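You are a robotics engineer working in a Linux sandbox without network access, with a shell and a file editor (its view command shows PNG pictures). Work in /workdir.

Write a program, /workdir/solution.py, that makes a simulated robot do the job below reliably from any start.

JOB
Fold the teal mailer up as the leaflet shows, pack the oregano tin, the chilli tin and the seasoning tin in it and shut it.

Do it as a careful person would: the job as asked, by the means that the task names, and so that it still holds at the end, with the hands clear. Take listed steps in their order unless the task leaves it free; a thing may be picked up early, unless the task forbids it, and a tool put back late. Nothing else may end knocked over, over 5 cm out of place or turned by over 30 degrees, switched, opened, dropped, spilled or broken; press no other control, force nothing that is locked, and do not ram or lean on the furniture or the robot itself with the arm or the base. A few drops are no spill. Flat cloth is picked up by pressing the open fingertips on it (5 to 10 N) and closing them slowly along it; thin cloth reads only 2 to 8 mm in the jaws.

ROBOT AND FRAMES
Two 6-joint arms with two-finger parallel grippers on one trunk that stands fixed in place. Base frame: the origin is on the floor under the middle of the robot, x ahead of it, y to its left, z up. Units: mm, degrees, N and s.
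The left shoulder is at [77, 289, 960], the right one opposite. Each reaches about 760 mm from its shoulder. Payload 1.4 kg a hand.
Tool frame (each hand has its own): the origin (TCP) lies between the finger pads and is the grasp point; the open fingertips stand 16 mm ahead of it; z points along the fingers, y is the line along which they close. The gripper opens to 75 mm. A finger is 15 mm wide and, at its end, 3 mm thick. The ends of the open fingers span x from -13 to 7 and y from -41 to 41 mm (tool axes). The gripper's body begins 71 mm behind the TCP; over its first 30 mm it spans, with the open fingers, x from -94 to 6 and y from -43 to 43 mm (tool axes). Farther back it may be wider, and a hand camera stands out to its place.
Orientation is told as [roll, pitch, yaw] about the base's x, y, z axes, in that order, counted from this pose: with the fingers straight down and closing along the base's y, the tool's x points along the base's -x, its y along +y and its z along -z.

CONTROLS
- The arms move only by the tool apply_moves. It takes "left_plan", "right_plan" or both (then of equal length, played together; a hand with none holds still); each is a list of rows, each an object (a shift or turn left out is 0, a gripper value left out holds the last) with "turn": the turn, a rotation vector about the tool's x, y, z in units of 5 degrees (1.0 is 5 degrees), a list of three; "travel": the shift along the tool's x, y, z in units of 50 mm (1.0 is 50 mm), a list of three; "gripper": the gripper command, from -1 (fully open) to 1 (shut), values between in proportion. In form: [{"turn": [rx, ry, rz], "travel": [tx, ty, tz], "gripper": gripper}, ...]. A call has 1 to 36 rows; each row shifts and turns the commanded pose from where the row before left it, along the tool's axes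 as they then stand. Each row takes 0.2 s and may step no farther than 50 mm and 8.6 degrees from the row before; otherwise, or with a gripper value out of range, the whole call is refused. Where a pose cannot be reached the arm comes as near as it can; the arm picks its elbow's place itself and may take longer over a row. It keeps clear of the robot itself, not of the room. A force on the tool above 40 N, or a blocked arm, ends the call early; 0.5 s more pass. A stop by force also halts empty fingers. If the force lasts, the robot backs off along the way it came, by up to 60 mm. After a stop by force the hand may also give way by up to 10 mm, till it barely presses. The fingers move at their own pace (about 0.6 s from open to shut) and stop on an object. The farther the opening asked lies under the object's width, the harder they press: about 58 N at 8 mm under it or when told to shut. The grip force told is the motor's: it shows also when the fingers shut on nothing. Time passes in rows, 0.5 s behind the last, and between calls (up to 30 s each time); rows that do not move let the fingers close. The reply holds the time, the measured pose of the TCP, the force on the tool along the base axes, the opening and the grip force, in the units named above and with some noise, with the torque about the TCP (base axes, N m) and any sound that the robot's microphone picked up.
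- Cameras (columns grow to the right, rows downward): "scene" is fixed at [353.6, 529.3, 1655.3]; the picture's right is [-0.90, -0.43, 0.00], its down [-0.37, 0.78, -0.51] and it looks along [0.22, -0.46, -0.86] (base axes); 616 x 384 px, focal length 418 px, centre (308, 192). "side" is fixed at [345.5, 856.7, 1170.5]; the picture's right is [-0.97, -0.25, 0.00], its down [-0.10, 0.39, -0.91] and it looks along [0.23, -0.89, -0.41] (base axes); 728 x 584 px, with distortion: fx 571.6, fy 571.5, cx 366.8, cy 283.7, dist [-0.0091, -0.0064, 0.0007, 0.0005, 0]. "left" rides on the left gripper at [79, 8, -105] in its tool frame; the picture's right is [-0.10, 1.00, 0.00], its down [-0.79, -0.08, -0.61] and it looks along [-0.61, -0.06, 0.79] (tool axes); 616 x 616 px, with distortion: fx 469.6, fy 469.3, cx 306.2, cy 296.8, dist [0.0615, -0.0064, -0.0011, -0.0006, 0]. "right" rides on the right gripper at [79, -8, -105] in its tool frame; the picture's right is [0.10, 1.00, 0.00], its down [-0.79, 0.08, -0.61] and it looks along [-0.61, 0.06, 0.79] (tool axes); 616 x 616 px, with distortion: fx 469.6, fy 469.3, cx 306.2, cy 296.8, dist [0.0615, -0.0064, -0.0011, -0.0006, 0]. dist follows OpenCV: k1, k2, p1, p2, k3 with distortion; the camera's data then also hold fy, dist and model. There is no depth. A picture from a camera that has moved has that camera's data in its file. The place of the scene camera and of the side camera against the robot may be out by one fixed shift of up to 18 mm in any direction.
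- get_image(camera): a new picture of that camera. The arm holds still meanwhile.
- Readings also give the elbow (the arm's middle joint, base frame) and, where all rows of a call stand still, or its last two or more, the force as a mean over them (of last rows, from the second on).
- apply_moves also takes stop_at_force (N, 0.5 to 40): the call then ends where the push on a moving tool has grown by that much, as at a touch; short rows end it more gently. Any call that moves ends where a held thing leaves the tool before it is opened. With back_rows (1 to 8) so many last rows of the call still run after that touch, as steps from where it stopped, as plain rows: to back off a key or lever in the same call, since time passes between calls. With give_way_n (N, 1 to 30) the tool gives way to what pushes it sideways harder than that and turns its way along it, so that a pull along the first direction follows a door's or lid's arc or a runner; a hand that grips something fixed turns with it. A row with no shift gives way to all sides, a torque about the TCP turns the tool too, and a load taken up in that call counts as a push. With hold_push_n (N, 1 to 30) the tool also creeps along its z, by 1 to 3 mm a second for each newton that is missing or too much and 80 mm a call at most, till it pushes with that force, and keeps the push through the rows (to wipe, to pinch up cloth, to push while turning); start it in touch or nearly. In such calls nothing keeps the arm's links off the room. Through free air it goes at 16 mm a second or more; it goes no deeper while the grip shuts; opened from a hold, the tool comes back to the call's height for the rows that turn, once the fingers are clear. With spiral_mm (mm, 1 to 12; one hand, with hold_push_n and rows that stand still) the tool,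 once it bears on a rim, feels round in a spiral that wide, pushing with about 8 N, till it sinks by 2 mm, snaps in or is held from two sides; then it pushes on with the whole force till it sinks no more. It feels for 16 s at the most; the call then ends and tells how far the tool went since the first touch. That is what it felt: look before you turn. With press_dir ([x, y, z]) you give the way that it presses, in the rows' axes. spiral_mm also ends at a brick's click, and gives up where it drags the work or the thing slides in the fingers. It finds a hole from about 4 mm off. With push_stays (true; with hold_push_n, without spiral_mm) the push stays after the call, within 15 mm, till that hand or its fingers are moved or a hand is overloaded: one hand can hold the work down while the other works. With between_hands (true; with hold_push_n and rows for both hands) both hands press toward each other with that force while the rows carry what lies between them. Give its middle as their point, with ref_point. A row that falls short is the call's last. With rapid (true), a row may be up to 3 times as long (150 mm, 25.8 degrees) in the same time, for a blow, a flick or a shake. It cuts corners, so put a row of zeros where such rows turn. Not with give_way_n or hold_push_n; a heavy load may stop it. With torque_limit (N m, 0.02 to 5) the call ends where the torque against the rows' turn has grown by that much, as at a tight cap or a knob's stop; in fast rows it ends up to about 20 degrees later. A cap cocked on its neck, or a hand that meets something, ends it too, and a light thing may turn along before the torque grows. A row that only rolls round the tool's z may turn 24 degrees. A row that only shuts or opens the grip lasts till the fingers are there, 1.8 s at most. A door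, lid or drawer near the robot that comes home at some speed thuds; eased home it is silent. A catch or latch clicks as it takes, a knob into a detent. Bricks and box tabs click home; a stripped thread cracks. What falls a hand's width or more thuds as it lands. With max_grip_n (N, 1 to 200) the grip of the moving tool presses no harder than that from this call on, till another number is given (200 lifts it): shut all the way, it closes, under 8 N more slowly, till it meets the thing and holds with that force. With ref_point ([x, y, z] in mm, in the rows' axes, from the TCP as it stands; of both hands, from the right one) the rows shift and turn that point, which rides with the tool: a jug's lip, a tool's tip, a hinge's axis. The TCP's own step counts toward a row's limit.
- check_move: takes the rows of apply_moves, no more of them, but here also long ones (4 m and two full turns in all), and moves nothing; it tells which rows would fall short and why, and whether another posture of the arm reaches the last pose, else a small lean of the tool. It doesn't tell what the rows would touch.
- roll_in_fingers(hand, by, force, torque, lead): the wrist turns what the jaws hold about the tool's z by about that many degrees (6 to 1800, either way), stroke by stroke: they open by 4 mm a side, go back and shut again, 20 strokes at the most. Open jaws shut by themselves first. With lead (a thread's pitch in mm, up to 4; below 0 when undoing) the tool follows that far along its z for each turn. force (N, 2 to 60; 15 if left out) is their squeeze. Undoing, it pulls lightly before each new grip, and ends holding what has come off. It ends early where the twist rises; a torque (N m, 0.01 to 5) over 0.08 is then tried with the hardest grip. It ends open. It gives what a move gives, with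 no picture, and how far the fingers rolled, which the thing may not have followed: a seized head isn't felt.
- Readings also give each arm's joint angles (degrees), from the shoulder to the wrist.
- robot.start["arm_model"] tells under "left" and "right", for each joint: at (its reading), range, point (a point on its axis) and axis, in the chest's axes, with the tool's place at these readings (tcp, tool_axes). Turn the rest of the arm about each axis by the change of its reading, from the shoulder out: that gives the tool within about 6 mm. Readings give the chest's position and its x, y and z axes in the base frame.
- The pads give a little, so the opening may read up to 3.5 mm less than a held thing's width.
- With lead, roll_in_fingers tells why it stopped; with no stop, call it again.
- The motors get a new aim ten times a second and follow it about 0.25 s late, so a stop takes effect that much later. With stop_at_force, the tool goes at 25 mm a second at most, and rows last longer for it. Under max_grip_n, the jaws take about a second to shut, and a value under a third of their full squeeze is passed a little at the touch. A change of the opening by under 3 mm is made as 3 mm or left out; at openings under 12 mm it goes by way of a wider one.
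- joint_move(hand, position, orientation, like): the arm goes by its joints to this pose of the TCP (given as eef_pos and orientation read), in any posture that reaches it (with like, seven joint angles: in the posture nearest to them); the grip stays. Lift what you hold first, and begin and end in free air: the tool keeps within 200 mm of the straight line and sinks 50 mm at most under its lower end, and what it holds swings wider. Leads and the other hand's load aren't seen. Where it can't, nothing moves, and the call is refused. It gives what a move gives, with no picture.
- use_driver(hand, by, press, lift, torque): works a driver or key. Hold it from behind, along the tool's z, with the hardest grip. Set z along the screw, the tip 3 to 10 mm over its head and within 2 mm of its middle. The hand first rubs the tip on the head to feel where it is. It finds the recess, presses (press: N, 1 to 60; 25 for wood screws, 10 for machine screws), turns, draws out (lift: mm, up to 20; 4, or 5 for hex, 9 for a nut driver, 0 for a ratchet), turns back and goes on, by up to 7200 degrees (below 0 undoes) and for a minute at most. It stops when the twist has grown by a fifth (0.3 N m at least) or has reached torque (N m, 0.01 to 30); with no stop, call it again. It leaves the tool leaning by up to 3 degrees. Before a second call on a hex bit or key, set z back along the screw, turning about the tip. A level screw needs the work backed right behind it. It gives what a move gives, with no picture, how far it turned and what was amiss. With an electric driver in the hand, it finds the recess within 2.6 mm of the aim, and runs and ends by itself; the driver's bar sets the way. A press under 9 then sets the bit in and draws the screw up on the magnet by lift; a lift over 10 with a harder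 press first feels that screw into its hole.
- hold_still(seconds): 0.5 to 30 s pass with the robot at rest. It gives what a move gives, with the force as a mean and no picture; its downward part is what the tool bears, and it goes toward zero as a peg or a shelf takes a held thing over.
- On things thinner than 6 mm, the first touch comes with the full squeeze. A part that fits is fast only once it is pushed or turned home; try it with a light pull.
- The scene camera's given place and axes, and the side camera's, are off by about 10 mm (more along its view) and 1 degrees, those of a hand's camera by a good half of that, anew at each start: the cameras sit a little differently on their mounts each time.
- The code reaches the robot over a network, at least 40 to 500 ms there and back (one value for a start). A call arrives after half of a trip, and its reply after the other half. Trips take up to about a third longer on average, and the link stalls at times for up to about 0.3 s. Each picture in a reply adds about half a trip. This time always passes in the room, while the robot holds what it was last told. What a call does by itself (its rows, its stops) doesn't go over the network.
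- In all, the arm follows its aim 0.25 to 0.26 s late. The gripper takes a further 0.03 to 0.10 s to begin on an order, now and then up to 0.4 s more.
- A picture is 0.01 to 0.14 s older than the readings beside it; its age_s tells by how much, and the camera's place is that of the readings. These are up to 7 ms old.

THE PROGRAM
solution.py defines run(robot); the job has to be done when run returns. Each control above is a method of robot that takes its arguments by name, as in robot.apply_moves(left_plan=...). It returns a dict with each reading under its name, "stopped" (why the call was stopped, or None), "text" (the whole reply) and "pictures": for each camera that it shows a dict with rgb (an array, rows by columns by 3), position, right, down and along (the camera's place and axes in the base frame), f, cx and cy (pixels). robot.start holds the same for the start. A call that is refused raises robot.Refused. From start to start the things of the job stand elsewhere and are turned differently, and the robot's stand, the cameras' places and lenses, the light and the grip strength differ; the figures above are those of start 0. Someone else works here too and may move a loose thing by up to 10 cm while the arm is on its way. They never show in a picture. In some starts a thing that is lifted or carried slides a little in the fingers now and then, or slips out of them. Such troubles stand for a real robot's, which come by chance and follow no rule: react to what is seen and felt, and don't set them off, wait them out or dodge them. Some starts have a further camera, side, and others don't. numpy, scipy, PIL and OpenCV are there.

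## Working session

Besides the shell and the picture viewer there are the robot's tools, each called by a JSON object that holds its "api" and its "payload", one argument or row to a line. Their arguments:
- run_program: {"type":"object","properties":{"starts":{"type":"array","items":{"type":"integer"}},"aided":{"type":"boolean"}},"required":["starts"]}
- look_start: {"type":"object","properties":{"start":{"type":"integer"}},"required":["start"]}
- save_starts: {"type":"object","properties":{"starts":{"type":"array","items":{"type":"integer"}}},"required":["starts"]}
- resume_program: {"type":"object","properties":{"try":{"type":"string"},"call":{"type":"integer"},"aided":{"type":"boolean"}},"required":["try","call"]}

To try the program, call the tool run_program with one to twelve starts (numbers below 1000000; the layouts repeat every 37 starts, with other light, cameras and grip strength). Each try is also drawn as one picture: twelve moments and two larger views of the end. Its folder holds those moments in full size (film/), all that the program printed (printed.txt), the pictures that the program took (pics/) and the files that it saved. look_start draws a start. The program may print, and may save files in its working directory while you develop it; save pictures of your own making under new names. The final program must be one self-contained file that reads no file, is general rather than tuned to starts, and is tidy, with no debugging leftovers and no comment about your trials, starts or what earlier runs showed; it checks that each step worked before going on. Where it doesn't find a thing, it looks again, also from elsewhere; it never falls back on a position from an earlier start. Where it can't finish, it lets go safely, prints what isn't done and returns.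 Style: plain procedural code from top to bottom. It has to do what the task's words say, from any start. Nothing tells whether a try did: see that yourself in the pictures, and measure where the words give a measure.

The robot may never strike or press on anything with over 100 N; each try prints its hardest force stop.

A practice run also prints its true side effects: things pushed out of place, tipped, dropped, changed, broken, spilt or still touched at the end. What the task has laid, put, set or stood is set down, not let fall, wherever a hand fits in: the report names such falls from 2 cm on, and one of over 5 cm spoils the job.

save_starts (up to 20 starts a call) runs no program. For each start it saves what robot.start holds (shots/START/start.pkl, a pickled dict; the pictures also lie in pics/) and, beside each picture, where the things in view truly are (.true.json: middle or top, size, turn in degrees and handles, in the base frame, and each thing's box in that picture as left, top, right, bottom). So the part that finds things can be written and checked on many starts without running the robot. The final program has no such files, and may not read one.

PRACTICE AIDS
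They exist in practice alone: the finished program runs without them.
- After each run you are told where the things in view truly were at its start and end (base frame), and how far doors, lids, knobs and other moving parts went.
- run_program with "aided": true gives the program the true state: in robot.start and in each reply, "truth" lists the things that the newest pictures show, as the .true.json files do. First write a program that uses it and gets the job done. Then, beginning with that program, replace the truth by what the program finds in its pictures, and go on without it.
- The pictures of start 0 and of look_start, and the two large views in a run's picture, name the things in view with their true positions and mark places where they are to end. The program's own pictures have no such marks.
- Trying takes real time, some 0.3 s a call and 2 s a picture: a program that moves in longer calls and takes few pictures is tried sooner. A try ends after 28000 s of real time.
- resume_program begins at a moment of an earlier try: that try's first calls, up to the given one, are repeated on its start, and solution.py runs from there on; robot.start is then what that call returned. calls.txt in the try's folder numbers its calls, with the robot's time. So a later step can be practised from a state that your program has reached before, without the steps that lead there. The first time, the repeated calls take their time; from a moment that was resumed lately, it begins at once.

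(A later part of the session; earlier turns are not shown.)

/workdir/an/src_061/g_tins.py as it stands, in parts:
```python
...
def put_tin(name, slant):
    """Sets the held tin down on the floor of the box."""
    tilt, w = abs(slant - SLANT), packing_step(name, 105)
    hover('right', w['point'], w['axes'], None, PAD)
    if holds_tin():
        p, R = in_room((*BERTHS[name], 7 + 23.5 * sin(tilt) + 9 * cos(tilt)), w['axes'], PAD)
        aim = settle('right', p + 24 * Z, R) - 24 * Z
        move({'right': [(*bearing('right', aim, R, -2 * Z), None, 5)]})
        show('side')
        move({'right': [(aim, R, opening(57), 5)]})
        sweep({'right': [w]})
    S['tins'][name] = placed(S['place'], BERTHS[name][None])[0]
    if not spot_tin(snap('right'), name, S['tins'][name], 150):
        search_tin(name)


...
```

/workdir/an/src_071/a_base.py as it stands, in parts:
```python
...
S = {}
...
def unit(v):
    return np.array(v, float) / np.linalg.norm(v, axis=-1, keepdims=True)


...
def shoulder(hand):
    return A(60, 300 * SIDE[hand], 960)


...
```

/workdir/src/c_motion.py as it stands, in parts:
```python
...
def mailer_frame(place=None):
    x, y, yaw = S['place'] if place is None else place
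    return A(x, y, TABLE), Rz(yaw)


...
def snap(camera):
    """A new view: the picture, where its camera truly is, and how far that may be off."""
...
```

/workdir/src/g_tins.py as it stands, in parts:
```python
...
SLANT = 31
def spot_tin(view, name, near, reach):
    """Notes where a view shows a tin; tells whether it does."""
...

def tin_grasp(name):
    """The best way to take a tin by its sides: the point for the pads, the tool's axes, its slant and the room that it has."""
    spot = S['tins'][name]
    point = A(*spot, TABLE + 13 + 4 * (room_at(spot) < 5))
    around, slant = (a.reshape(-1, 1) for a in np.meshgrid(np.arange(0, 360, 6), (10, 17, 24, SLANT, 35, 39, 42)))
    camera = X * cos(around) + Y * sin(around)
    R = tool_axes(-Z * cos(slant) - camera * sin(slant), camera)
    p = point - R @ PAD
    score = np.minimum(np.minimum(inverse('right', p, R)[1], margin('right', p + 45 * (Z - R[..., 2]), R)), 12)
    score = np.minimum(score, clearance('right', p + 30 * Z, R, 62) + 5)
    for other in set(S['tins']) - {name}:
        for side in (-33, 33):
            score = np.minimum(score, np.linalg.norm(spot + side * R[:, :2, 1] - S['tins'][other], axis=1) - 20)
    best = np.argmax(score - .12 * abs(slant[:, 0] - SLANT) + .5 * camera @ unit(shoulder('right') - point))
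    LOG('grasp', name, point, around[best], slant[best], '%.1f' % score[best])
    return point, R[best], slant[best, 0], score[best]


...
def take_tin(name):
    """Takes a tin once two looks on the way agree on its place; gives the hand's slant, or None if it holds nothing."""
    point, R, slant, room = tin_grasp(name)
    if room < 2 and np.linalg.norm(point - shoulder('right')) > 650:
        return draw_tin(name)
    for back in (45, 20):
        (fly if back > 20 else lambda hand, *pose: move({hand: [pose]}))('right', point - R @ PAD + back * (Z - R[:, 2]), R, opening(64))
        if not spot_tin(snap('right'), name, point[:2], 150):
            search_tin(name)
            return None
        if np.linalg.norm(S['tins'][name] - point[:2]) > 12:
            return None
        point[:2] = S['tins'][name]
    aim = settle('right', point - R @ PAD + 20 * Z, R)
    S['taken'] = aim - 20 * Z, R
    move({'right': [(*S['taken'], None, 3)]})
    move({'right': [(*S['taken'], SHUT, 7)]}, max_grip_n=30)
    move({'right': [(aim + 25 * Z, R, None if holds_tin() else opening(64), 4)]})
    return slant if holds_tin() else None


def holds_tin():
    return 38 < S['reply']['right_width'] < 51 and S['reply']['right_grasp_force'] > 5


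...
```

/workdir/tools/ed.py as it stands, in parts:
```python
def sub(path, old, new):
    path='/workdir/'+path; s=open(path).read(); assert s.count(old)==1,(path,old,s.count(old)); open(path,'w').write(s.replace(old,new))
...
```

```bash
cd /workdir && cat > /tmp/e.py <<'E'
exec(open('/workdir/tools/ed.py').read())
sub('src/g_tins.py','''def tin_grasp(name):''','''def in_box(name):
    return np.linalg.norm(S['tins'][name] - S['place'][:2]) < 78


def tin_grasp(name):''')
sub('src/g_tins.py',"""    best = np.argmax(score - .12 * abs(slant[:, 0] - SLANT) + .5 * camera @ unit(shoulder('right') - point))
""","""    liking = camera @ (-8 * mailer_frame()[1][:, 1] if in_box(name) else .5 * unit(shoulder('right') - point))
    best = np.argmax(score - .12 * abs(slant[:, 0] - SLANT) + liking)
""")
sub('src/g_tins.py',"""    point, R, slant, room = tin_grasp(name)
    if room < 2 and np.linalg.norm(point - shoulder('right')) > 650:
""","""    if holds_tin():
        return SLANT
    point, R, slant, room = tin_grasp(name)
    if room < 2 and np.linalg.norm(point - shoulder('right')) > 650 and not in_box(name):
""")
sub('src/g_tins.py',"""        if not spot_tin(snap('right'), name, point[:2], 150):
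""","""        if not spot_tin(snap('right'), name, point[:2], 20 if in_box(name) else 150) and not in_box(name):
""")
E
python3 /tmp/e.py; tools/mk.sh && FAST=1 OMP_NUM_THREADS=1 timeout 560 python3 tools/plan.py 3 2>&1 | tail -20
```

```text
make_way left 0 [425. 180. -88.] 13.8 way 14.0 [0. 0.] fold_ear
make_way left 0 [440. 180. -74.] 14.0 way 14.0 [0. 0.] lift_side
make_way left 0 [440. 180. -74.] 14.0 way 14.0 [0. 0.] roll_side
= pack
make_way right 0 [425.  75. -74.] 14.0 way 14.0 [0. 0.] leave_for
grasp oregano tin [ 435. -172.  757.] [198] [31] 12.0
grasp chilli tin [ 506. -138.  757.] [198] [31] 12.0
grasp seasoning tin [ 576. -105.  757.] [198] [31] 12.0
= wingR
make_way right 1 [410.  75. -88.] 14.0 way 14.0 [0. 0.] crease_flap
make_way right 0 [410.  75. -88.] 14.0 way 14.0 [0. 0.] fold_wing
= wingL
make_way right 0 [410.  75. -88.] 14.0 way 14.0 [0. 0.] grip_wall
make_way left 0 [410.  75. -81.] 14.0 way 14.0 [0. 0.] crease_flap
make_way left 0 [410.  75. -81.] 9.1 way 14.0 [0. 0.] fold_wing
= tuck
make_way left 1 [410.  75. -67.] 14.0 way 14.0 [0. 0.] crease_flap
= shut
make_way left 0 [410.  75. -67.] 10.1 way 14.0 [0. 0.] leave_for
calls 184
```

{"api": "run_program", "payload": {
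  "starts": [128,130,113,115,118,121,129,132,133,135],
  "aided": false
}}

```text
start 128: the program ran to its end; ended at 1718 s after 698 calls; force stops 0; side effects: none; picture: runs/072_start128/film.png
truly, at the start (base frame, mm): teal mailer middle [335.0, 258.0, 741.0], turned -79.0 degrees; oregano tin middle [514.0, -235.0, 753.0], turned -14.0 degrees; teal mailer inside top [339.0, 259.0, 743.0], turned -79.0 degrees; chilli tin middle [541.0, -162.0, 753.0], turned -31.0 degrees; seasoning tin middle [569.0, -89.0, 753.0], turned -17.0 degrees; teal mailer right front ear middle [271.0, 122.0, 741.0], turned to -0.0 degrees (shut 90.0, open 0.0); teal mailer right outer wall middle [360.0, 131.0, 741.0], turned to -0.0 degrees (shut 90.0, open 0.0); teal mailer front wall middle [247.0, 241.0, 741.0], turned to 0.0 degrees (shut 90.0, open 0.0); teal mailer right wall top middle [367.0, 97.0, 741.0], turned to 0.0 degrees (shut 90.0, open 0.0); teal mailer right inner wall middle [374.0, 63.0, 741.0], turned to 0.0 degrees (shut 90.0, open 0.0); teal mailer right back ear middle [446.0, 157.0, 741.0], turned to 0.0 degrees (shut 90.0, open 0.0); teal mailer back wall middle [424.0, 276.0, 741.0], turned to -0.0 degrees (shut 90.0, open 0.0); teal mailer left front ear middle [224.0, 360.0, 741.0], turned to -0.0 degrees (shut 90.0, open 0.0); teal mailer left outer wall middle [310.0, 386.0, 741.0], turned to -0.0 degrees (shut 90.0, open 0.0); teal mailer right lid wing middle [533.0, 185.0, 741.0], turned to 0.0 degrees (shut 90.0, open 0.0); teal mailer left back ear middle [399.0, 394.0, 741.0], turned to 0.0 degrees (shut 90.0, open 0.0)
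truly, at the end (base frame, mm): teal mailer middle [393.0, 92.0, 741.0], turned -82.0 degrees; oregano tin middle [402.0, 143.0, 752.0], turned -17.0 degrees; teal mailer inside top [397.0, 92.0, 743.0], turned -82.0 degrees; chilli tin middle [415.0, 50.0, 752.0], turned -39.0 degrees; seasoning tin middle [378.0, 92.0, 752.0], turned -96.0 degrees; teal mailer left wall top middle [380.0, 186.0, 805.0], turned to 85.8 degrees (shut 90.0, open 0.0); teal mailer left outer wall middle [380.0, 189.0, 773.0], turned to 89.6 degrees (shut 90.0, open 0.0); teal mailer left front ear middle [348.0, 181.0, 772.0], turned to 89.5 degrees (shut 90.0, open 0.0); teal mailer left inner wall middle [381.0, 182.0, 774.0], turned to 93.5 degrees (shut 90.0, open 0.0); teal mailer left lid wing middle [382.0, 178.0, 779.0], turned to 89.5 degrees (shut 90.0, open 0.0); teal mailer left back ear middle [412.0, 190.0, 771.0], turned to 89.5 degrees (shut 90.0, open 0.0); narrow packing tray middle [538.0, -168.0, 745.0], turned -19.0 degrees; teal mailer lid middle [394.0, 92.0, 802.0], turned to 91.2 degrees (shut 90.0, open 0.0); letter p block middle [532.0, 783.0, 753.0], turned -98.0 degrees; teal mailer front wall middle [335.0, 84.0, 773.0], turned to 89.2 degrees (shut 90.0, open 0.0); teal mailer tuck flap middle [338.0, 84.0, 772.0], turned to 88.4 degrees (shut 90.0, open 0.0)
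truly, parts that move: teal mailer right front ear turns from 90 (shut) to 0 (open) degrees: -0 at the start, -27.9 to 159.6 on the way, 89.5 at the end; teal mailer right outer wall turns from 90 (shut) to 0 (open) degrees: -0 at the start, -0 to 90.6 on the way, 89.6 at the end; teal mailer front wall turns from 90 (shut) to 0 (open) degrees: 0 at the start, 0 to 146.8 on the way, 89.2 at the end; teal mailer right wall top turns from 90 (shut) to 0 (open) degrees: 0 at the start, 0 to 97.2 on the way, 85.9 at the end; teal mailer right inner wall turns from 90 (shut) to 0 (open) degrees: 0 at the start, 0 to 111.1 on the way, 93.4 at the end; teal mailer right back ear turns from 90 (shut) to 0 (open) degrees: 0 at the start, -14.7 to 145.4 on the way, 89.5 at the end; teal mailer back wall turns from 90 (shut) to 0 (open) degrees: -0 at the start, -0 to 141.9 on the way, 91.1 at the end; teal mailer left front ear turns from 90 (shut) to 0 (open) degrees: -0 at the start, -27.9 to 164.5 on the way, 89.5 at the end
The mailer is folded, packed and shut.

start 130: the program ran to its end; ended at 1786 s after 687 calls; force stops 0; side effects: none; picture: runs/072_start130/film.png
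truly, at the start (base frame, mm): teal mailer middle [375.0, 60.0, 741.0], turned -120.0 degrees; oregano tin middle [396.0, -201.0, 753.0], turned -126.0 degrees; teal mailer inside top [379.0, 58.0, 743.0], turned -120.0 degrees; chilli tin middle [453.0, -254.0, 753.0], turned -143.0 degrees; seasoning tin middle [511.0, -306.0, 753.0], turned -129.0 degrees; teal mailer front wall middle [298.0, 106.0, 741.0], turned to 0.0 degrees (shut 90.0, open 0.0); teal mailer right front ear middle [237.0, 1.0, 741.0], turned to -0.0 degrees (shut 90.0, open 0.0); teal mailer left front ear middle [360.0, 210.0, 741.0], turned to -0.0 degrees (shut 90.0, open 0.0); teal mailer right outer wall middle [309.0, -52.0, 741.0], turned to -0.0 degrees (shut 90.0, open 0.0); teal mailer left outer wall middle [441.0, 172.0, 741.0], turned to -0.0 degrees (shut 90.0, open 0.0); teal mailer back wall middle [453.0, 14.0, 741.0], turned to -0.0 degrees (shut 90.0, open 0.0); teal mailer right wall top middle [292.0, -82.0, 741.0], turned to 0.0 degrees (shut 90.0, open 0.0); teal mailer left wall top middle [459.0, 202.0, 741.0], turned to 0.0 degrees (shut 90.0, open 0.0); teal mailer right back ear middle [391.0, -90.0, 741.0], turned to 0.0 degrees (shut 90.0, open 0.0); teal mailer left back ear middle [514.0, 119.0, 741.0], turned to 0.0 degrees (shut 90.0, open 0.0); teal mailer right inner wall middle [274.0, -112.0, 741.0], turned to 0.0 degrees (shut 90.0, open 0.0)
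truly, at the end (base frame, mm): teal mailer middle [415.0, 109.0, 741.0], turned -67.0 degrees; oregano tin middle [412.0, 159.0, 752.0], turned -121.0 degrees; teal mailer inside top [419.0, 111.0, 743.0], turned -67.0 degrees; chilli tin middle [449.0, 76.0, 752.0], turned -125.0 degrees; seasoning tin middle [404.0, 103.0, 752.0], turned -101.0 degrees; narrow packing tray middle [453.0, -254.0, 745.0], turned -133.0 degrees; teal mailer left wall top middle [378.0, 197.0, 805.0], turned to 85.8 degrees (shut 90.0, open 0.0); teal mailer left outer wall middle [376.0, 200.0, 773.0], turned to 89.6 degrees (shut 90.0, open 0.0); teal mailer left back ear middle [407.0, 209.0, 771.0], turned to 89.5 degrees (shut 90.0, open 0.0); teal mailer left inner wall middle [379.0, 193.0, 774.0], turned to 93.5 degrees (shut 90.0, open 0.0); teal mailer left lid wing middle [381.0, 190.0, 779.0], turned to 89.6 degrees (shut 90.0, open 0.0); teal mailer left front ear middle [347.0, 183.0, 772.0], turned to 89.5 degrees (shut 90.0, open 0.0); letter p block middle [532.0, 683.0, 753.0], turned -98.0 degrees; letter r block middle [594.0, 655.0, 753.0], turned -176.0 degrees; letter z block middle [532.0, 747.0, 753.0], turned -170.0 degrees; teal mailer lid middle [416.0, 109.0, 802.0], turned to 91.2 degrees (shut 90.0, open 0.0)
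truly, parts that move: teal mailer front wall turns from 90 (shut) to 0 (open) degrees: 0 at the start, 0 to 143.3 on the way, 89.3 at the end; teal mailer right front ear turns from 90 (shut) to 0 (open) degrees: -0 at the start, -19.6 to 156.3 on the way, 89.5 at the end; teal mailer left front ear turns from 90 (shut) to 0 (open) degrees: -0 at the start, -19.6 to 164.6 on the way, 89.5 at the end; teal mailer right outer wall turns from 90 (shut) to 0 (open) degrees: -0 at the start, -0 to 90.5 on the way, 89.6 at the end; teal mailer left outer wall turns from 90 (shut) to 0 (open) degrees: -0 at the start, -0 to 90.4 on the way, 89.6 at the end; teal mailer back wall turns from 90 (shut) to 0 (open) degrees: -0 at the start, -0 to 145.8 on the way, 91.1 at the end; teal mailer right wall top turns from 90 (shut) to 0 (open) degrees: 0 at the start, 0 to 99 on the way, 87.2 at the end; teal mailer left wall top turns from 90 (shut) to 0 (open) degrees: 0 at the start, 0 to 99.4 on the way, 85.8 at the end
The mailer is folded, packed and shut.

start 113: the program ran to its end; ended at 1663 s after 701 calls; force stops 0; side effects: none; picture: runs/072_start113/film.png
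truly, at the start (base frame, mm): teal mailer middle [377.0, 174.0, 741.0], turned -46.0 degrees; oregano tin middle [476.0, -320.0, 753.0], turned -40.0 degrees; teal mailer inside top [380.0, 177.0, 743.0], turned -46.0 degrees; chilli tin middle [533.0, -267.0, 753.0], turned -57.0 degrees; seasoning tin middle [590.0, -213.0, 753.0], turned -43.0 degrees; teal mailer front wall middle [313.0, 111.0, 741.0], turned to 0.0 degrees (shut 90.0, open 0.0); teal mailer right front ear middle [398.0, 25.0, 741.0], turned to -0.0 degrees (shut 90.0, open 0.0); teal mailer left front ear middle [229.0, 199.0, 741.0], turned to -0.0 degrees (shut 90.0, open 0.0); teal mailer right outer wall middle [468.0, 81.0, 741.0], turned to -0.0 degrees (shut 90.0, open 0.0); teal mailer left outer wall middle [286.0, 267.0, 741.0], turned to -0.0 degrees (shut 90.0, open 0.0); teal mailer right wall top middle [492.0, 56.0, 741.0], turned to 0.0 degrees (shut 90.0, open 0.0); teal mailer left wall top middle [262.0, 292.0, 741.0], turned to 0.0 degrees (shut 90.0, open 0.0); teal mailer right inner wall middle [516.0, 32.0, 741.0], turned to 0.0 degrees (shut 90.0, open 0.0); teal mailer back wall middle [442.0, 238.0, 741.0], turned to -0.0 degrees (shut 90.0, open 0.0); teal mailer left inner wall middle [238.0, 317.0, 741.0], turned to 0.0 degrees (shut 90.0, open 0.0); teal mailer right back ear middle [526.0, 150.0, 741.0], turned to 0.0 degrees (shut 90.0, open 0.0)
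truly, at the end (base frame, mm): teal mailer middle [411.0, 97.0, 741.0], turned -81.0 degrees; oregano tin middle [476.0, -320.0, 753.0], turned -40.0 degrees; teal mailer inside top [415.0, 98.0, 743.0], turned -81.0 degrees; chilli tin middle [533.0, -267.0, 753.0], turned -57.0 degrees; seasoning tin middle [590.0, -213.0, 753.0], turned -43.0 degrees; teal mailer left inner wall middle [387.0, 252.0, 792.0], turned to 83.1 degrees (shut 90.0, open 0.0); teal mailer left wall top middle [386.0, 257.0, 761.0], turned to 6.6 degrees (shut 90.0, open 0.0); teal mailer left lid wing middle [454.0, 195.0, 867.0], turned to 82.4 degrees (shut 90.0, open 0.0); teal mailer left outer wall middle [391.0, 224.0, 750.0], turned to 16.4 degrees (shut 90.0, open 0.0); letter p block middle [482.0, 683.0, 753.0], turned -98.0 degrees; teal mailer left front ear middle [364.0, 186.0, 771.0], turned to 89.4 degrees (shut 90.0, open 0.0); narrow packing tray middle [533.0, -267.0, 745.0], turned -47.0 degrees; teal mailer left back ear middle [429.0, 199.0, 773.0], turned to 84.8 degrees (shut 90.0, open 0.0); letter r block middle [544.0, 655.0, 753.0], turned -176.0 degrees; letter z block middle [482.0, 747.0, 753.0], turned -170.0 degrees; letter a block middle [544.0, 715.0, 753.0], turned 168.0 degrees
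truly, parts that move: teal mailer front wall turns from 90 (shut) to 0 (open) degrees: 0 at the start, -0.1 to 144.4 on the way, 91 at the end; teal mailer right front ear turns from 90 (shut) to 0 (open) degrees: -0 at the start, -22.3 to 169.6 on the way, 89.7 at the end; teal mailer left front ear turns from 90 (shut) to 0 (open) degrees: -0 at the start, -22.3 to 170.3 on the way, 89.4 at the end; teal mailer right outer wall turns from 90 (shut) to 0 (open) degrees: -0 at the start, -0 to 90.7 on the way, 89.6 at the end; teal mailer left outer wall turns from 90 (shut) to 0 (open) degrees: -0 at the start, -0 to 90.4 on the way, 16.4 at the end; teal mailer right wall top turns from 90 (shut) to 0 (open) degrees: 0 at the start, 0 to 98.6 on the way, 86.2 at the end; teal mailer left wall top turns from 90 (shut) to 0 (open) degrees: 0 at the start, -17.5 to 98.3 on the way, 6.6 at the end; teal mailer right inner wall turns from 90 (shut) to 0 (open) degrees: 0 at the start, 0 to 110.6 on the way, 93.2 at the end
Setback in rolling the left side wall over its ears: the mailer does not look as it should.
Setback in rolling the left side wall over its ears: the mailer does not look as it should.
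Setback in rolling the left side wall over its ears: the mailer does not look as it should.
Setback in rolling the left side wall over its ears: the mailer does not look as it should.
Not done: rolling the left side wall over its ears, packing the tins, folding in the right wing of the lid, folding in the left wing of the lid, bending the tuck flap, shutting the lid.

start 115: the program ran to its end; ended at 1426 s after 613 calls; force stops 0; side effects: none; picture: runs/072_start115/film.png
truly, at the start (base frame, mm): teal mailer middle [411.0, 109.0, 741.0], turned -91.0 degrees; oregano tin middle [463.0, -213.0, 753.0], turned -61.0 degrees; teal mailer inside top [415.0, 109.0, 743.0], turned -91.0 degrees; chilli tin middle [535.0, -185.0, 753.0], turned -78.0 degrees; seasoning tin middle [608.0, -156.0, 753.0], turned -64.0 degrees; teal mailer front wall middle [321.0, 110.0, 741.0], turned to 0.0 degrees (shut 90.0, open 0.0); teal mailer right front ear middle [321.0, -11.0, 741.0], turned to -0.0 degrees (shut 90.0, open 0.0); teal mailer left front ear middle [324.0, 232.0, 741.0], turned to -0.0 degrees (shut 90.0, open 0.0); teal mailer right outer wall middle [410.0, -21.0, 741.0], turned to -0.0 degrees (shut 90.0, open 0.0); teal mailer right wall top middle [409.0, -55.0, 741.0], turned to 0.0 degrees (shut 90.0, open 0.0); teal mailer left outer wall middle [413.0, 239.0, 741.0], turned to -0.0 degrees (shut 90.0, open 0.0); teal mailer back wall middle [502.0, 108.0, 741.0], turned to -0.0 degrees (shut 90.0, open 0.0); teal mailer right inner wall middle [409.0, -90.0, 741.0], turned to 0.0 degrees (shut 90.0, open 0.0); teal mailer left wall top middle [413.0, 274.0, 741.0], turned to 0.0 degrees (shut 90.0, open 0.0); teal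 mailer right back ear middle [499.0, -13.0, 741.0], turned to 0.0 degrees (shut 90.0, open 0.0); teal mailer left back ear middle [502.0, 230.0, 741.0], turned to 0.0 degrees (shut 90.0, open 0.0)
truly, at the end (base frame, mm): teal mailer middle [381.0, 48.0, 741.0], turned -67.0 degrees; oregano tin middle [380.0, 95.0, 752.0], turned -53.0 degrees; teal mailer inside top [385.0, 49.0, 743.0], turned -67.0 degrees; chilli tin middle [412.0, 15.0, 752.0], turned -69.0 degrees; seasoning tin middle [366.0, 42.0, 752.0], turned -56.0 degrees; narrow packing tray middle [535.0, -185.0, 745.0], turned -68.0 degrees; teal mailer left wall top middle [344.0, 136.0, 805.0], turned to 87.7 degrees (shut 90.0, open 0.0); teal mailer left back ear middle [374.0, 148.0, 771.0], turned to 89.5 degrees (shut 90.0, open 0.0); teal mailer left outer wall middle [343.0, 139.0, 773.0], turned to 89.6 degrees (shut 90.0, open 0.0); teal mailer left inner wall middle [346.0, 132.0, 774.0], turned to 91.7 degrees (shut 90.0, open 0.0); teal mailer right front ear middle [387.0, -53.0, 772.0], turned to 89.5 degrees (shut 90.0, open 0.0); teal mailer left lid wing middle [348.0, 129.0, 779.0], turned to 89.1 degrees (shut 90.0, open 0.0); teal mailer left front ear middle [314.0, 123.0, 772.0], turned to 89.5 degrees (shut 90.0, open 0.0); teal mailer right wall top middle [417.0, -40.0, 805.0], turned to 85.1 degrees (shut 90.0, open 0.0); teal mailer right outer wall middle [419.0, -43.0, 773.0], turned to 89.6 degrees (shut 90.0, open 0.0); teal mailer right inner wall middle [416.0, -36.0, 774.0], turned to 94.2 degrees (shut 90.0, open 0.0)
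truly, parts that move: teal mailer front wall turns from 90 (shut) to 0 (open) degrees: 0 at the start, 0 to 143.7 on the way, 89.2 at the end; teal mailer right front ear turns from 90 (shut) to 0 (open) degrees: -0 at the start, -20.5 to 150.3 on the way, 89.5 at the end; teal mailer left front ear turns from 90 (shut) to 0 (open) degrees: -0 at the start, -20.5 to 155.5 on the way, 89.5 at the end; teal mailer right outer wall turns from 90 (shut) to 0 (open) degrees: -0 at the start, -0 to 90.4 on the way, 89.6 at the end; teal mailer right wall top turns from 90 (shut) to 0 (open) degrees: 0 at the start, -0.8 to 98.9 on the way, 85.1 at the end; teal mailer left outer wall turns from 90 (shut) to 0 (open) degrees: -0 at the start, -0 to 90.4 on the way, 89.6 at the end; teal mailer back wall turns from 90 (shut) to 0 (open) degrees: -0 at the start, -0 to 147 on the way, 91.2 at the end; teal mailer right inner wall turns from 90 (shut) to 0 (open) degrees: 0 at the start, -0.6 to 111 on the way, 94.2 at the end
The mailer is folded, packed and shut.

start 118: the program ran to its end; ended at 1620 s after 687 calls; force stops 0; side effects: none; picture: runs/072_start118/film.png
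truly, at the start (base frame, mm): teal mailer middle [470.0, 219.0, 741.0], turned -95.0 degrees; oregano tin middle [489.0, -176.0, 753.0], turned 88.0 degrees; teal mailer inside top [474.0, 218.0, 743.0], turned -95.0 degrees; chilli tin middle [412.0, -164.0, 753.0], turned 71.0 degrees; seasoning tin middle [335.0, -151.0, 753.0], turned 85.0 degrees; teal mailer right front ear middle [370.0, 106.0, 741.0], turned to -0.0 degrees (shut 90.0, open 0.0); narrow packing tray middle [412.0, -164.0, 745.0], turned 81.0 degrees; teal mailer front wall middle [380.0, 227.0, 741.0], turned to 0.0 degrees (shut 90.0, open 0.0); teal mailer right outer wall middle [458.0, 89.0, 741.0], turned to -0.0 degrees (shut 90.0, open 0.0); teal mailer right wall top middle [455.0, 54.0, 741.0], turned to 0.0 degrees (shut 90.0, open 0.0); teal mailer right inner wall middle [452.0, 20.0, 741.0], turned to 0.0 degrees (shut 90.0, open 0.0); teal mailer left front ear middle [392.0, 347.0, 741.0], turned to -0.0 degrees (shut 90.0, open 0.0); teal mailer right back ear middle [548.0, 90.0, 741.0], turned to 0.0 degrees (shut 90.0, open 0.0); teal mailer back wall middle [560.0, 210.0, 741.0], turned to -0.0 degrees (shut 90.0, open 0.0); teal mailer left outer wall middle [481.0, 348.0, 741.0], turned to -0.0 degrees (shut 90.0, open 0.0); teal mailer left wall top middle [484.0, 383.0, 741.0], turned to 0.0 degrees (shut 90.0, open 0.0)
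truly, at the end (base frame, mm): teal mailer middle [374.0, 124.0, 741.0], turned -67.0 degrees; oregano tin middle [375.0, 176.0, 752.0], turned 92.0 degrees; teal mailer inside top [377.0, 125.0, 743.0], turned -67.0 degrees; chilli tin middle [407.0, 87.0, 752.0], turned 72.0 degrees; seasoning tin middle [361.0, 122.0, 752.0], turned 53.0 degrees; teal mailer left wall top middle [337.0, 212.0, 805.0], turned to 81.8 degrees (shut 90.0, open 0.0); teal mailer left back ear middle [367.0, 224.0, 771.0], turned to 89.5 degrees (shut 90.0, open 0.0); teal mailer left outer wall middle [336.0, 215.0, 773.0], turned to 89.6 degrees (shut 90.0, open 0.0); teal mailer left inner wall middle [339.0, 208.0, 774.0], turned to 97.5 degrees (shut 90.0, open 0.0); teal mailer left lid wing middle [341.0, 204.0, 779.0], turned to 90.4 degrees (shut 90.0, open 0.0); narrow packing tray middle [412.0, -164.0, 745.0], turned 81.0 degrees; teal mailer left front ear middle [306.0, 199.0, 772.0], turned to 89.5 degrees (shut 90.0, open 0.0); teal mailer lid middle [374.0, 124.0, 802.0], turned to 91.2 degrees (shut 90.0, open 0.0); teal mailer back wall middle [427.0, 146.0, 773.0], turned to 91.1 degrees (shut 90.0, open 0.0); teal mailer tuck flap middle [321.0, 102.0, 772.0], turned to 88.4 degrees (shut 90.0, open 0.0); teal mailer front wall middle [319.0, 101.0, 773.0], turned to 89.2 degrees (shut 90.0, open 0.0)
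truly, parts that move: teal mailer right front ear turns from 90 (shut) to 0 (open) degrees: -0 at the start, -27.9 to 150.5 on the way, 89.5 at the end; teal mailer front wall turns from 90 (shut) to 0 (open) degrees: 0 at the start, 0 to 146.8 on the way, 89.2 at the end; teal mailer right outer wall turns from 90 (shut) to 0 (open) degrees: -0 at the start, -0 to 90.4 on the way, 89.6 at the end; teal mailer right wall top turns from 90 (shut) to 0 (open) degrees: 0 at the start, 0 to 93.5 on the way, 82.4 at the end; teal mailer right inner wall turns from 90 (shut) to 0 (open) degrees: 0 at the start, 0 to 111.1 on the way, 96.9 at the end; teal mailer left front ear turns from 90 (shut) to 0 (open) degrees: -0 at the start, -27.9 to 172 on the way, 89.5 at the end; teal mailer right back ear turns from 90 (shut) to 0 (open) degrees: 0 at the start, -9.6 to 145.6 on the way, 89.5 at the end; teal mailer back wall turns from 90 (shut) to 0 (open) degrees: -0 at the start, -0 to 144.7 on the way, 91.1 at the end
The mailer is folded, packed and shut.

start 121: the program ran to its end; ended at 1685 s after 701 calls; force stops 0; side effects: none; picture: runs/072_start121/film.png
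truly, at the start (base frame, mm): teal mailer middle [346.0, 259.0, 741.0], turned -97.0 degrees; oregano tin middle [500.0, -63.0, 753.0], turned 108.0 degrees; teal mailer inside top [350.0, 259.0, 743.0], turned -97.0 degrees; chilli tin middle [423.0, -77.0, 753.0], turned 91.0 degrees; seasoning tin middle [347.0, -92.0, 753.0], turned 105.0 degrees; narrow packing tray middle [423.0, -77.0, 745.0], turned 101.0 degrees; teal mailer right inner wall middle [322.0, 62.0, 741.0], turned to 0.0 degrees (shut 90.0, open 0.0); teal mailer front wall middle [257.0, 270.0, 741.0], turned to -0.0 degrees (shut 90.0, open 0.0); teal mailer right wall top middle [326.0, 96.0, 741.0], turned to 0.0 degrees (shut 90.0, open 0.0); teal mailer right front ear middle [243.0, 150.0, 741.0], turned to -0.0 degrees (shut 90.0, open 0.0); teal mailer right outer wall middle [330.0, 130.0, 741.0], turned to -0.0 degrees (shut 90.0, open 0.0); teal mailer back wall middle [436.0, 248.0, 741.0], turned to -0.0 degrees (shut 90.0, open 0.0); teal mailer left front ear middle [273.0, 390.0, 741.0], turned to -0.0 degrees (shut 90.0, open 0.0); teal mailer left outer wall middle [362.0, 388.0, 741.0], turned to -0.0 degrees (shut 90.0, open 0.0); teal mailer right back ear middle [420.0, 128.0, 741.0], turned to 0.0 degrees (shut 90.0, open 0.0); teal mailer left wall top middle [367.0, 423.0, 741.0], turned to 0.0 degrees (shut 90.0, open 0.0)
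truly, at the end (base frame, mm): teal mailer middle [415.0, 96.0, 741.0], turned -73.0 degrees; oregano tin middle [414.0, 147.0, 752.0], turned 94.0 degrees; teal mailer inside top [418.0, 97.0, 743.0], turned -73.0 degrees; chilli tin middle [441.0, 57.0, 752.0], turned 76.0 degrees; seasoning tin middle [398.0, 92.0, 752.0], turned 79.0 degrees; teal mailer left wall top middle [387.0, 187.0, 805.0], turned to 88.9 degrees (shut 90.0, open 0.0); teal mailer left outer wall middle [387.0, 190.0, 773.0], turned to 89.6 degrees (shut 90.0, open 0.0); teal mailer left back ear middle [418.0, 196.0, 771.0], turned to 89.5 degrees (shut 90.0, open 0.0); teal mailer left front ear middle [356.0, 178.0, 772.0], turned to 89.5 degrees (shut 90.0, open 0.0); teal mailer left inner wall middle [389.0, 183.0, 774.0], turned to 90.4 degrees (shut 90.0, open 0.0); teal mailer left lid wing middle [391.0, 179.0, 779.0], turned to 90.0 degrees (shut 90.0, open 0.0); narrow packing tray middle [424.0, -78.0, 745.0], turned 100.0 degrees; teal mailer lid middle [415.0, 96.0, 802.0], turned to 91.3 degrees (shut 90.0, open 0.0); teal mailer back wall middle [471.0, 112.0, 773.0], turned to 91.0 degrees (shut 90.0, open 0.0); teal mailer tuck flap middle [361.0, 80.0, 772.0], turned to 88.3 degrees (shut 90.0, open 0.0); teal mailer front wall middle [358.0, 79.0, 773.0], turned to 89.4 degrees (shut 90.0, open 0.0)
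truly, parts that move: teal mailer right inner wall turns from 90 (shut) to 0 (open) degrees: 0 at the start, 0 to 110.9 on the way, 95.9 at the end; teal mailer front wall turns from 90 (shut) to 0 (open) degrees: -0 at the start, -0 to 145.2 on the way, 89.4 at the end; teal mailer right wall top turns from 90 (shut) to 0 (open) degrees: 0 at the start, 0 to 98.9 on the way, 83.4 at the end; teal mailer right front ear turns from 90 (shut) to 0 (open) degrees: -0 at the start, -24.6 to 158 on the way, 89.5 at the end; teal mailer right outer wall turns from 90 (shut) to 0 (open) degrees: -0 at the start, -0 to 90.5 on the way, 89.6 at the end; teal mailer back wall turns from 90 (shut) to 0 (open) degrees: -0 at the start, -0 to 146.1 on the way, 91 at the end; teal mailer left front ear turns from 90 (shut) to 0 (open) degrees: -0 at the start, -24.6 to 155 on the way, 89.5 at the end; teal mailer left outer wall turns from 90 (shut) to 0 (open) degrees: -0 at the start, -0 to 90.4 on the way, 89.6 at the end
The mailer is folded, packed and shut.

start 129: the program ran to its end; ended at 1738 s after 730 calls; force stops 0; side effects: none; picture: runs/072_start129/film.png
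truly, at the start (base frame, mm): teal mailer middle [355.0, 300.0, 741.0], turned -74.0 degrees; oregano tin middle [537.0, -136.0, 753.0], turned 76.0 degrees; teal mailer inside top [359.0, 301.0, 743.0], turned -74.0 degrees; chilli tin middle [464.0, -108.0, 753.0], turned 59.0 degrees; seasoning tin middle [392.0, -80.0, 753.0], turned 73.0 degrees; teal mailer front wall middle [268.0, 276.0, 741.0], turned to 0.0 degrees (shut 90.0, open 0.0); teal mailer right outer wall middle [390.0, 175.0, 741.0], turned to -0.0 degrees (shut 90.0, open 0.0); teal mailer back wall middle [442.0, 324.0, 741.0], turned to -0.0 degrees (shut 90.0, open 0.0); teal mailer right front ear middle [302.0, 159.0, 741.0], turned to -0.0 degrees (shut 90.0, open 0.0); teal mailer left outer wall middle [320.0, 425.0, 741.0], turned to -0.0 degrees (shut 90.0, open 0.0); teal mailer right wall top middle [400.0, 141.0, 741.0], turned to 0.0 degrees (shut 90.0, open 0.0); teal mailer left front ear middle [236.0, 393.0, 741.0], turned to -0.0 degrees (shut 90.0, open 0.0); teal mailer right back ear middle [474.0, 207.0, 741.0], turned to 0.0 degrees (shut 90.0, open 0.0); teal mailer left back ear middle [408.0, 441.0, 741.0], turned to 0.0 degrees (shut 90.0, open 0.0); teal mailer left wall top middle [311.0, 459.0, 741.0], turned to 0.0 degrees (shut 90.0, open 0.0); teal mailer right inner wall middle [409.0, 108.0, 741.0], turned to 0.0 degrees (shut 90.0, open 0.0)
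truly, at the end (base frame, mm): teal mailer middle [425.0, 108.0, 741.0], turned -66.0 degrees; oregano tin middle [418.0, 158.0, 752.0], turned 83.0 degrees; teal mailer inside top [429.0, 110.0, 743.0], turned -66.0 degrees; chilli tin middle [456.0, 74.0, 752.0], turned 57.0 degrees; seasoning tin middle [410.0, 103.0, 752.0], turned 61.0 degrees; teal mailer left wall top middle [387.0, 195.0, 805.0], turned to 81.3 degrees (shut 90.0, open 0.0); teal mailer left outer wall middle [385.0, 198.0, 773.0], turned to 89.6 degrees (shut 90.0, open 0.0); teal mailer left back ear middle [416.0, 208.0, 771.0], turned to 89.5 degrees (shut 90.0, open 0.0); teal mailer left inner wall middle [388.0, 192.0, 775.0], turned to 98.0 degrees (shut 90.0, open 0.0); teal mailer left lid wing middle [390.0, 188.0, 779.0], turned to 89.1 degrees (shut 90.0, open 0.0); teal mailer left front ear middle [356.0, 182.0, 772.0], turned to 89.5 degrees (shut 90.0, open 0.0); narrow packing tray middle [464.0, -109.0, 745.0], turned 69.0 degrees; teal mailer lid middle [425.0, 108.0, 802.0], turned to 91.1 degrees (shut 90.0, open 0.0); teal mailer back wall middle [479.0, 132.0, 773.0], turned to 91.2 degrees (shut 90.0, open 0.0); teal mailer tuck flap middle [374.0, 85.0, 772.0], turned to 88.5 degrees (shut 90.0, open 0.0); teal mailer front wall middle [371.0, 84.0, 773.0], turned to 89.2 degrees (shut 90.0, open 0.0)
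truly, parts that move: teal mailer front wall turns from 90 (shut) to 0 (open) degrees: 0 at the start, 0 to 146.7 on the way, 89.2 at the end; teal mailer right outer wall turns from 90 (shut) to 0 (open) degrees: -0 at the start, -0 to 90.4 on the way, 89.6 at the end; teal mailer back wall turns from 90 (shut) to 0 (open) degrees: -0 at the start, -0 to 146.3 on the way, 91.2 at the end; teal mailer right front ear turns from 90 (shut) to 0 (open) degrees: -0 at the start, -27.9 to 151.6 on the way, 89.5 at the end; teal mailer left outer wall turns from 90 (shut) to 0 (open) degrees: -0 at the start, -0 to 90.4 on the way, 89.6 at the end; teal mailer right wall top turns from 90 (shut) to 0 (open) degrees: 0 at the start, 0 to 99 on the way, 85.6 at the end; teal mailer left front ear turns from 90 (shut) to 0 (open) degrees: -0 at the start, -27.9 to 160.3 on the way, 89.5 at the end; teal mailer right back ear turns from 90 (shut) to 0 (open) degrees: 0 at the start, -27.8 to 146.8 on the way, 89.5 at the end
The mailer is folded, packed and shut.

start 132: the program ran to its end; ended at 1542 s after 666 calls; force stops 0; side effects: none; picture: runs/072_start132/film.png
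truly, at the start (base frame, mm): teal mailer middle [364.0, 181.0, 741.0], turned -133.0 degrees; oregano tin middle [305.0, -105.0, 753.0], turned -105.0 degrees; teal mailer inside top [367.0, 178.0, 743.0], turned -133.0 degrees; chilli tin middle [377.0, -135.0, 753.0], turned -122.0 degrees; seasoning tin middle [449.0, -164.0, 753.0], turned -108.0 degrees; narrow packing tray middle [377.0, -135.0, 745.0], turned -112.0 degrees; teal mailer front wall middle [298.0, 243.0, 741.0], turned to 0.0 degrees (shut 90.0, open 0.0); teal mailer right front ear middle [216.0, 154.0, 741.0], turned to -0.0 degrees (shut 90.0, open 0.0); teal mailer right outer wall middle [275.0, 86.0, 741.0], turned to -0.0 degrees (shut 90.0, open 0.0); teal mailer right wall top middle [251.0, 61.0, 741.0], turned to 0.0 degrees (shut 90.0, open 0.0); teal mailer back wall middle [430.0, 119.0, 741.0], turned to -0.0 degrees (shut 90.0, open 0.0); teal mailer right lid wing middle [420.0, -22.0, 741.0], turned to 0.0 degrees (shut 90.0, open 0.0); teal mailer right back ear middle [346.0, 32.0, 741.0], turned to 0.0 degrees (shut 90.0, open 0.0); teal mailer right inner wall middle [228.0, 36.0, 741.0], turned to 0.0 degrees (shut 90.0, open 0.0); teal mailer left front ear middle [381.0, 331.0, 741.0], turned to -0.0 degrees (shut 90.0, open 0.0); teal mailer left outer wall middle [453.0, 276.0, 741.0], turned to -0.0 degrees (shut 90.0, open 0.0)
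truly, at the end (base frame, mm): teal mailer middle [394.0, 89.0, 741.0], turned -74.0 degrees; oregano tin middle [398.0, 141.0, 752.0], turned -153.0 degrees; teal mailer inside top [398.0, 90.0, 743.0], turned -74.0 degrees; chilli tin middle [425.0, 52.0, 752.0], turned -136.0 degrees; seasoning tin middle [382.0, 82.0, 752.0], turned -108.0 degrees; teal mailer left wall top middle [367.0, 180.0, 805.0], turned to 81.8 degrees (shut 90.0, open 0.0); narrow packing tray middle [377.0, -135.0, 745.0], turned -112.0 degrees; teal mailer left outer wall middle [367.0, 184.0, 773.0], turned to 89.6 degrees (shut 90.0, open 0.0); teal mailer left back ear middle [398.0, 189.0, 771.0], turned to 89.5 degrees (shut 90.0, open 0.0); teal mailer left inner wall middle [369.0, 177.0, 774.0], turned to 97.5 degrees (shut 90.0, open 0.0); teal mailer left lid wing middle [370.0, 173.0, 779.0], turned to 89.1 degrees (shut 90.0, open 0.0); teal mailer left front ear middle [336.0, 171.0, 772.0], turned to 89.5 degrees (shut 90.0, open 0.0); letter p block middle [482.0, 783.0, 753.0], turned -98.0 degrees; letter r block middle [544.0, 755.0, 753.0], turned -176.0 degrees; teal mailer lid middle [395.0, 89.0, 802.0], turned to 91.3 degrees (shut 90.0, open 0.0); teal mailer right front ear middle [390.0, -12.0, 772.0], turned to 89.5 degrees (shut 90.0, open 0.0)
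truly, parts that move: teal mailer front wall turns from 90 (shut) to 0 (open) degrees: 0 at the start, 0 to 145.1 on the way, 89.3 at the end; teal mailer right front ear turns from 90 (shut) to 0 (open) degrees: -0 at the start, -24.3 to 152.5 on the way, 89.5 at the end; teal mailer right outer wall turns from 90 (shut) to 0 (open) degrees: -0 at the start, -0 to 90.4 on the way, 89.6 at the end; teal mailer right wall top turns from 90 (shut) to 0 (open) degrees: 0 at the start, 0 to 98.4 on the way, 81.6 at the end; teal mailer back wall turns from 90 (shut) to 0 (open) degrees: -0 at the start, -0 to 146 on the way, 91.1 at the end; teal mailer right lid wing turns from 90 (shut) to 0 (open) degrees: 0 at the start, 0 to 152.2 on the way, 89.1 at the end; teal mailer right back ear turns from 90 (shut) to 0 (open) degrees: 0 at the start, -10.2 to 145.1 on the way, 89.5 at the end; teal mailer right inner wall turns from 90 (shut) to 0 (open) degrees: 0 at the start, 0 to 111.4 on the way, 97.7 at the end
The mailer is folded, packed and shut.

start 133: the program ran to its end; ended at 1615 s after 653 calls; force stops 0; side effects: none; picture: runs/072_start133/film.png
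truly, at the start (base frame, mm): teal mailer middle [459.0, 67.0, 741.0], turned -123.0 degrees; oregano tin middle [740.0, -209.0, 753.0], turned 132.0 degrees; teal mailer inside top [462.0, 65.0, 743.0], turned -123.0 degrees; chilli tin middle [676.0, -253.0, 753.0], turned 115.0 degrees; seasoning tin middle [612.0, -298.0, 753.0], turned 129.0 degrees; teal mailer right front ear middle [318.0, 14.0, 741.0], turned to -0.0 degrees (shut 90.0, open 0.0); teal mailer front wall middle [383.0, 116.0, 741.0], turned to 0.0 degrees (shut 90.0, open 0.0); teal mailer right outer wall middle [388.0, -42.0, 741.0], turned to -0.0 degrees (shut 90.0, open 0.0); teal mailer right wall top middle [369.0, -71.0, 741.0], turned to 0.0 degrees (shut 90.0, open 0.0); teal mailer right inner wall middle [350.0, -100.0, 741.0], turned to 0.0 degrees (shut 90.0, open 0.0); teal mailer left front ear middle [451.0, 217.0, 741.0], turned to -0.0 degrees (shut 90.0, open 0.0); teal mailer right back ear middle [468.0, -83.0, 741.0], turned to 0.0 degrees (shut 90.0, open 0.0); teal mailer back wall middle [535.0, 17.0, 741.0], turned to -0.0 degrees (shut 90.0, open 0.0); teal mailer left outer wall middle [530.0, 176.0, 741.0], turned to -0.0 degrees (shut 90.0, open 0.0); teal mailer left wall top middle [549.0, 205.0, 741.0], turned to 0.0 degrees (shut 90.0, open 0.0); teal mailer right lid wing middle [550.0, -124.0, 741.0], turned to 0.0 degrees (shut 90.0, open 0.0)
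truly, at the end (base frame, mm): teal mailer middle [390.0, 74.0, 741.0], turned -75.0 degrees; oregano tin middle [396.0, 123.0, 752.0], turned 142.0 degrees; teal mailer inside top [393.0, 75.0, 743.0], turned -75.0 degrees; chilli tin middle [418.0, 37.0, 752.0], turned 122.0 degrees; seasoning tin middle [375.0, 68.0, 752.0], turned 144.0 degrees; teal mailer left wall top middle [364.0, 165.0, 805.0], turned to 80.9 degrees (shut 90.0, open 0.0); teal mailer left outer wall middle [363.0, 169.0, 773.0], turned to 89.6 degrees (shut 90.0, open 0.0); teal mailer left back ear middle [395.0, 174.0, 771.0], turned to 89.5 degrees (shut 90.0, open 0.0); teal mailer left inner wall middle [365.0, 162.0, 775.0], turned to 98.4 degrees (shut 90.0, open 0.0); teal mailer left lid wing middle [367.0, 158.0, 779.0], turned to 89.1 degrees (shut 90.0, open 0.0); teal mailer left front ear middle [332.0, 157.0, 772.0], turned to 89.5 degrees (shut 90.0, open 0.0); teal mailer right front ear middle [383.0, -27.0, 772.0], turned to 89.5 degrees (shut 90.0, open 0.0); teal mailer right wall top middle [415.0, -18.0, 805.0], turned to 82.7 degrees (shut 90.0, open 0.0); teal mailer right outer wall middle [416.0, -21.0, 773.0], turned to 89.6 degrees (shut 90.0, open 0.0); teal mailer right inner wall middle [414.0, -14.0, 774.0], turned to 96.6 degrees (shut 90.0, open 0.0); teal mailer right lid wing middle [413.0, -10.0, 779.0], turned to 89.1 degrees (shut 90.0, open 0.0)
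truly, parts that move: teal mailer right front ear turns from 90 (shut) to 0 (open) degrees: -0 at the start, -29 to 149.9 on the way, 89.5 at the end; teal mailer front wall turns from 90 (shut) to 0 (open) degrees: 0 at the start, 0 to 147.3 on the way, 89.2 at the end; teal mailer right outer wall turns from 90 (shut) to 0 (open) degrees: -0 at the start, -0 to 90.4 on the way, 89.6 at the end; teal mailer right wall top turns from 90 (shut) to 0 (open) degrees: 0 at the start, -0.1 to 98.6 on the way, 82.7 at the end; teal mailer right inner wall turns from 90 (shut) to 0 (open) degrees: 0 at the start, 0 to 111.1 on the way, 96.6 at the end; teal mailer left front ear turns from 90 (shut) to 0 (open) degrees: -0 at the start, -29 to 172 on the way, 89.5 at the end; teal mailer right back ear turns from 90 (shut) to 0 (open) degrees: 0 at the start, -10.3 to 145.6 on the way, 89.5 at the end; teal mailer back wall turns from 90 (shut) to 0 (open) degrees: -0 at the start, -0 to 145.9 on the way, 91.2 at the end
The mailer is folded, packed and shut.

start 135: the program ran to its end; ended at 1707 s after 628 calls; force stops 0; side effects: none; picture: runs/072_start135/film.png
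truly, at the start (base frame, mm): teal mailer middle [409.0, 164.0, 741.0], turned -90.0 degrees; oregano tin middle [675.0, -79.0, 753.0], turned 114.0 degrees; teal mailer inside top [413.0, 164.0, 743.0], turned -90.0 degrees; chilli tin middle [600.0, -101.0, 753.0], turned 97.0 degrees; seasoning tin middle [525.0, -123.0, 753.0], turned 111.0 degrees; teal mailer front wall middle [319.0, 164.0, 741.0], turned to 0.0 degrees (shut 90.0, open 0.0); teal mailer left front ear middle [320.0, 285.0, 741.0], turned to -0.0 degrees (shut 90.0, open 0.0); teal mailer right front ear middle [321.0, 42.0, 741.0], turned to -0.0 degrees (shut 90.0, open 0.0); teal mailer left outer wall middle [409.0, 294.0, 741.0], turned to -0.0 degrees (shut 90.0, open 0.0); teal mailer right outer wall middle [410.0, 34.0, 741.0], turned to -0.0 degrees (shut 90.0, open 0.0); teal mailer left wall top middle [409.0, 329.0, 741.0], turned to 0.0 degrees (shut 90.0, open 0.0); teal mailer right wall top middle [410.0, -1.0, 741.0], turned to 0.0 degrees (shut 90.0, open 0.0); teal mailer back wall middle [500.0, 164.0, 741.0], turned to -0.0 degrees (shut 90.0, open 0.0); teal mailer left inner wall middle [408.0, 363.0, 741.0], turned to 0.0 degrees (shut 90.0, open 0.0); teal mailer right inner wall middle [410.0, -35.0, 741.0], turned to 0.0 degrees (shut 90.0, open 0.0); teal mailer left back ear middle [498.0, 286.0, 741.0], turned to 0.0 degrees (shut 90.0, open 0.0)
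truly, at the end (base frame, mm): teal mailer middle [389.0, 86.0, 741.0], turned -81.0 degrees; oregano tin middle [399.0, 132.0, 752.0], turned 105.0 degrees; teal mailer inside top [393.0, 87.0, 743.0], turned -81.0 degrees; chilli tin middle [407.0, 46.0, 752.0], turned 87.0 degrees; seasoning tin middle [370.0, 85.0, 752.0], turned 24.0 degrees; teal mailer left wall top middle [373.0, 180.0, 805.0], turned to 80.8 degrees (shut 90.0, open 0.0); teal mailer left outer wall middle [373.0, 184.0, 773.0], turned to 89.6 degrees (shut 90.0, open 0.0); teal mailer left front ear middle [341.0, 175.0, 772.0], turned to 89.6 degrees (shut 90.0, open 0.0); teal mailer left inner wall middle [374.0, 177.0, 775.0], turned to 98.5 degrees (shut 90.0, open 0.0); teal mailer left lid wing middle [375.0, 173.0, 779.0], turned to 89.1 degrees (shut 90.0, open 0.0); teal mailer left back ear middle [405.0, 185.0, 771.0], turned to 89.5 degrees (shut 90.0, open 0.0); teal mailer lid middle [389.0, 86.0, 802.0], turned to 91.3 degrees (shut 90.0, open 0.0); teal mailer right wall top middle [404.0, -8.0, 805.0], turned to 81.6 degrees (shut 90.0, open 0.0); teal mailer right front ear middle [371.0, -13.0, 772.0], turned to 89.5 degrees (shut 90.0, open 0.0); teal mailer front wall middle [330.0, 77.0, 773.0], turned to 89.3 degrees (shut 90.0, open 0.0); teal mailer tuck flap middle [333.0, 77.0, 772.0], turned to 88.3 degrees (shut 90.0, open 0.0)
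truly, parts that move: teal mailer front wall turns from 90 (shut) to 0 (open) degrees: 0 at the start, 0 to 145.9 on the way, 89.3 at the end; teal mailer left front ear turns from 90 (shut) to 0 (open) degrees: -0 at the start, -26.6 to 167.4 on the way, 89.6 at the end; teal mailer right front ear turns from 90 (shut) to 0 (open) degrees: -0 at the start, -26.6 to 153.3 on the way, 89.5 at the end; teal mailer left outer wall turns from 90 (shut) to 0 (open) degrees: -0 at the start, -0 to 90.5 on the way, 89.6 at the end; teal mailer right outer wall turns from 90 (shut) to 0 (open) degrees: -0 at the start, -0 to 90.5 on the way, 89.6 at the end; teal mailer left wall top turns from 90 (shut) to 0 (open) degrees: 0 at the start, 0 to 99.2 on the way, 80.8 at the end; teal mailer right wall top turns from 90 (shut) to 0 (open) degrees: 0 at the start, -0.4 to 98.9 on the way, 81.6 at the end; teal mailer back wall turns from 90 (shut) to 0 (open) degrees: -0 at the start, -0 to 144.7 on the way, 91 at the end
The mailer is folded, packed and shut.
```

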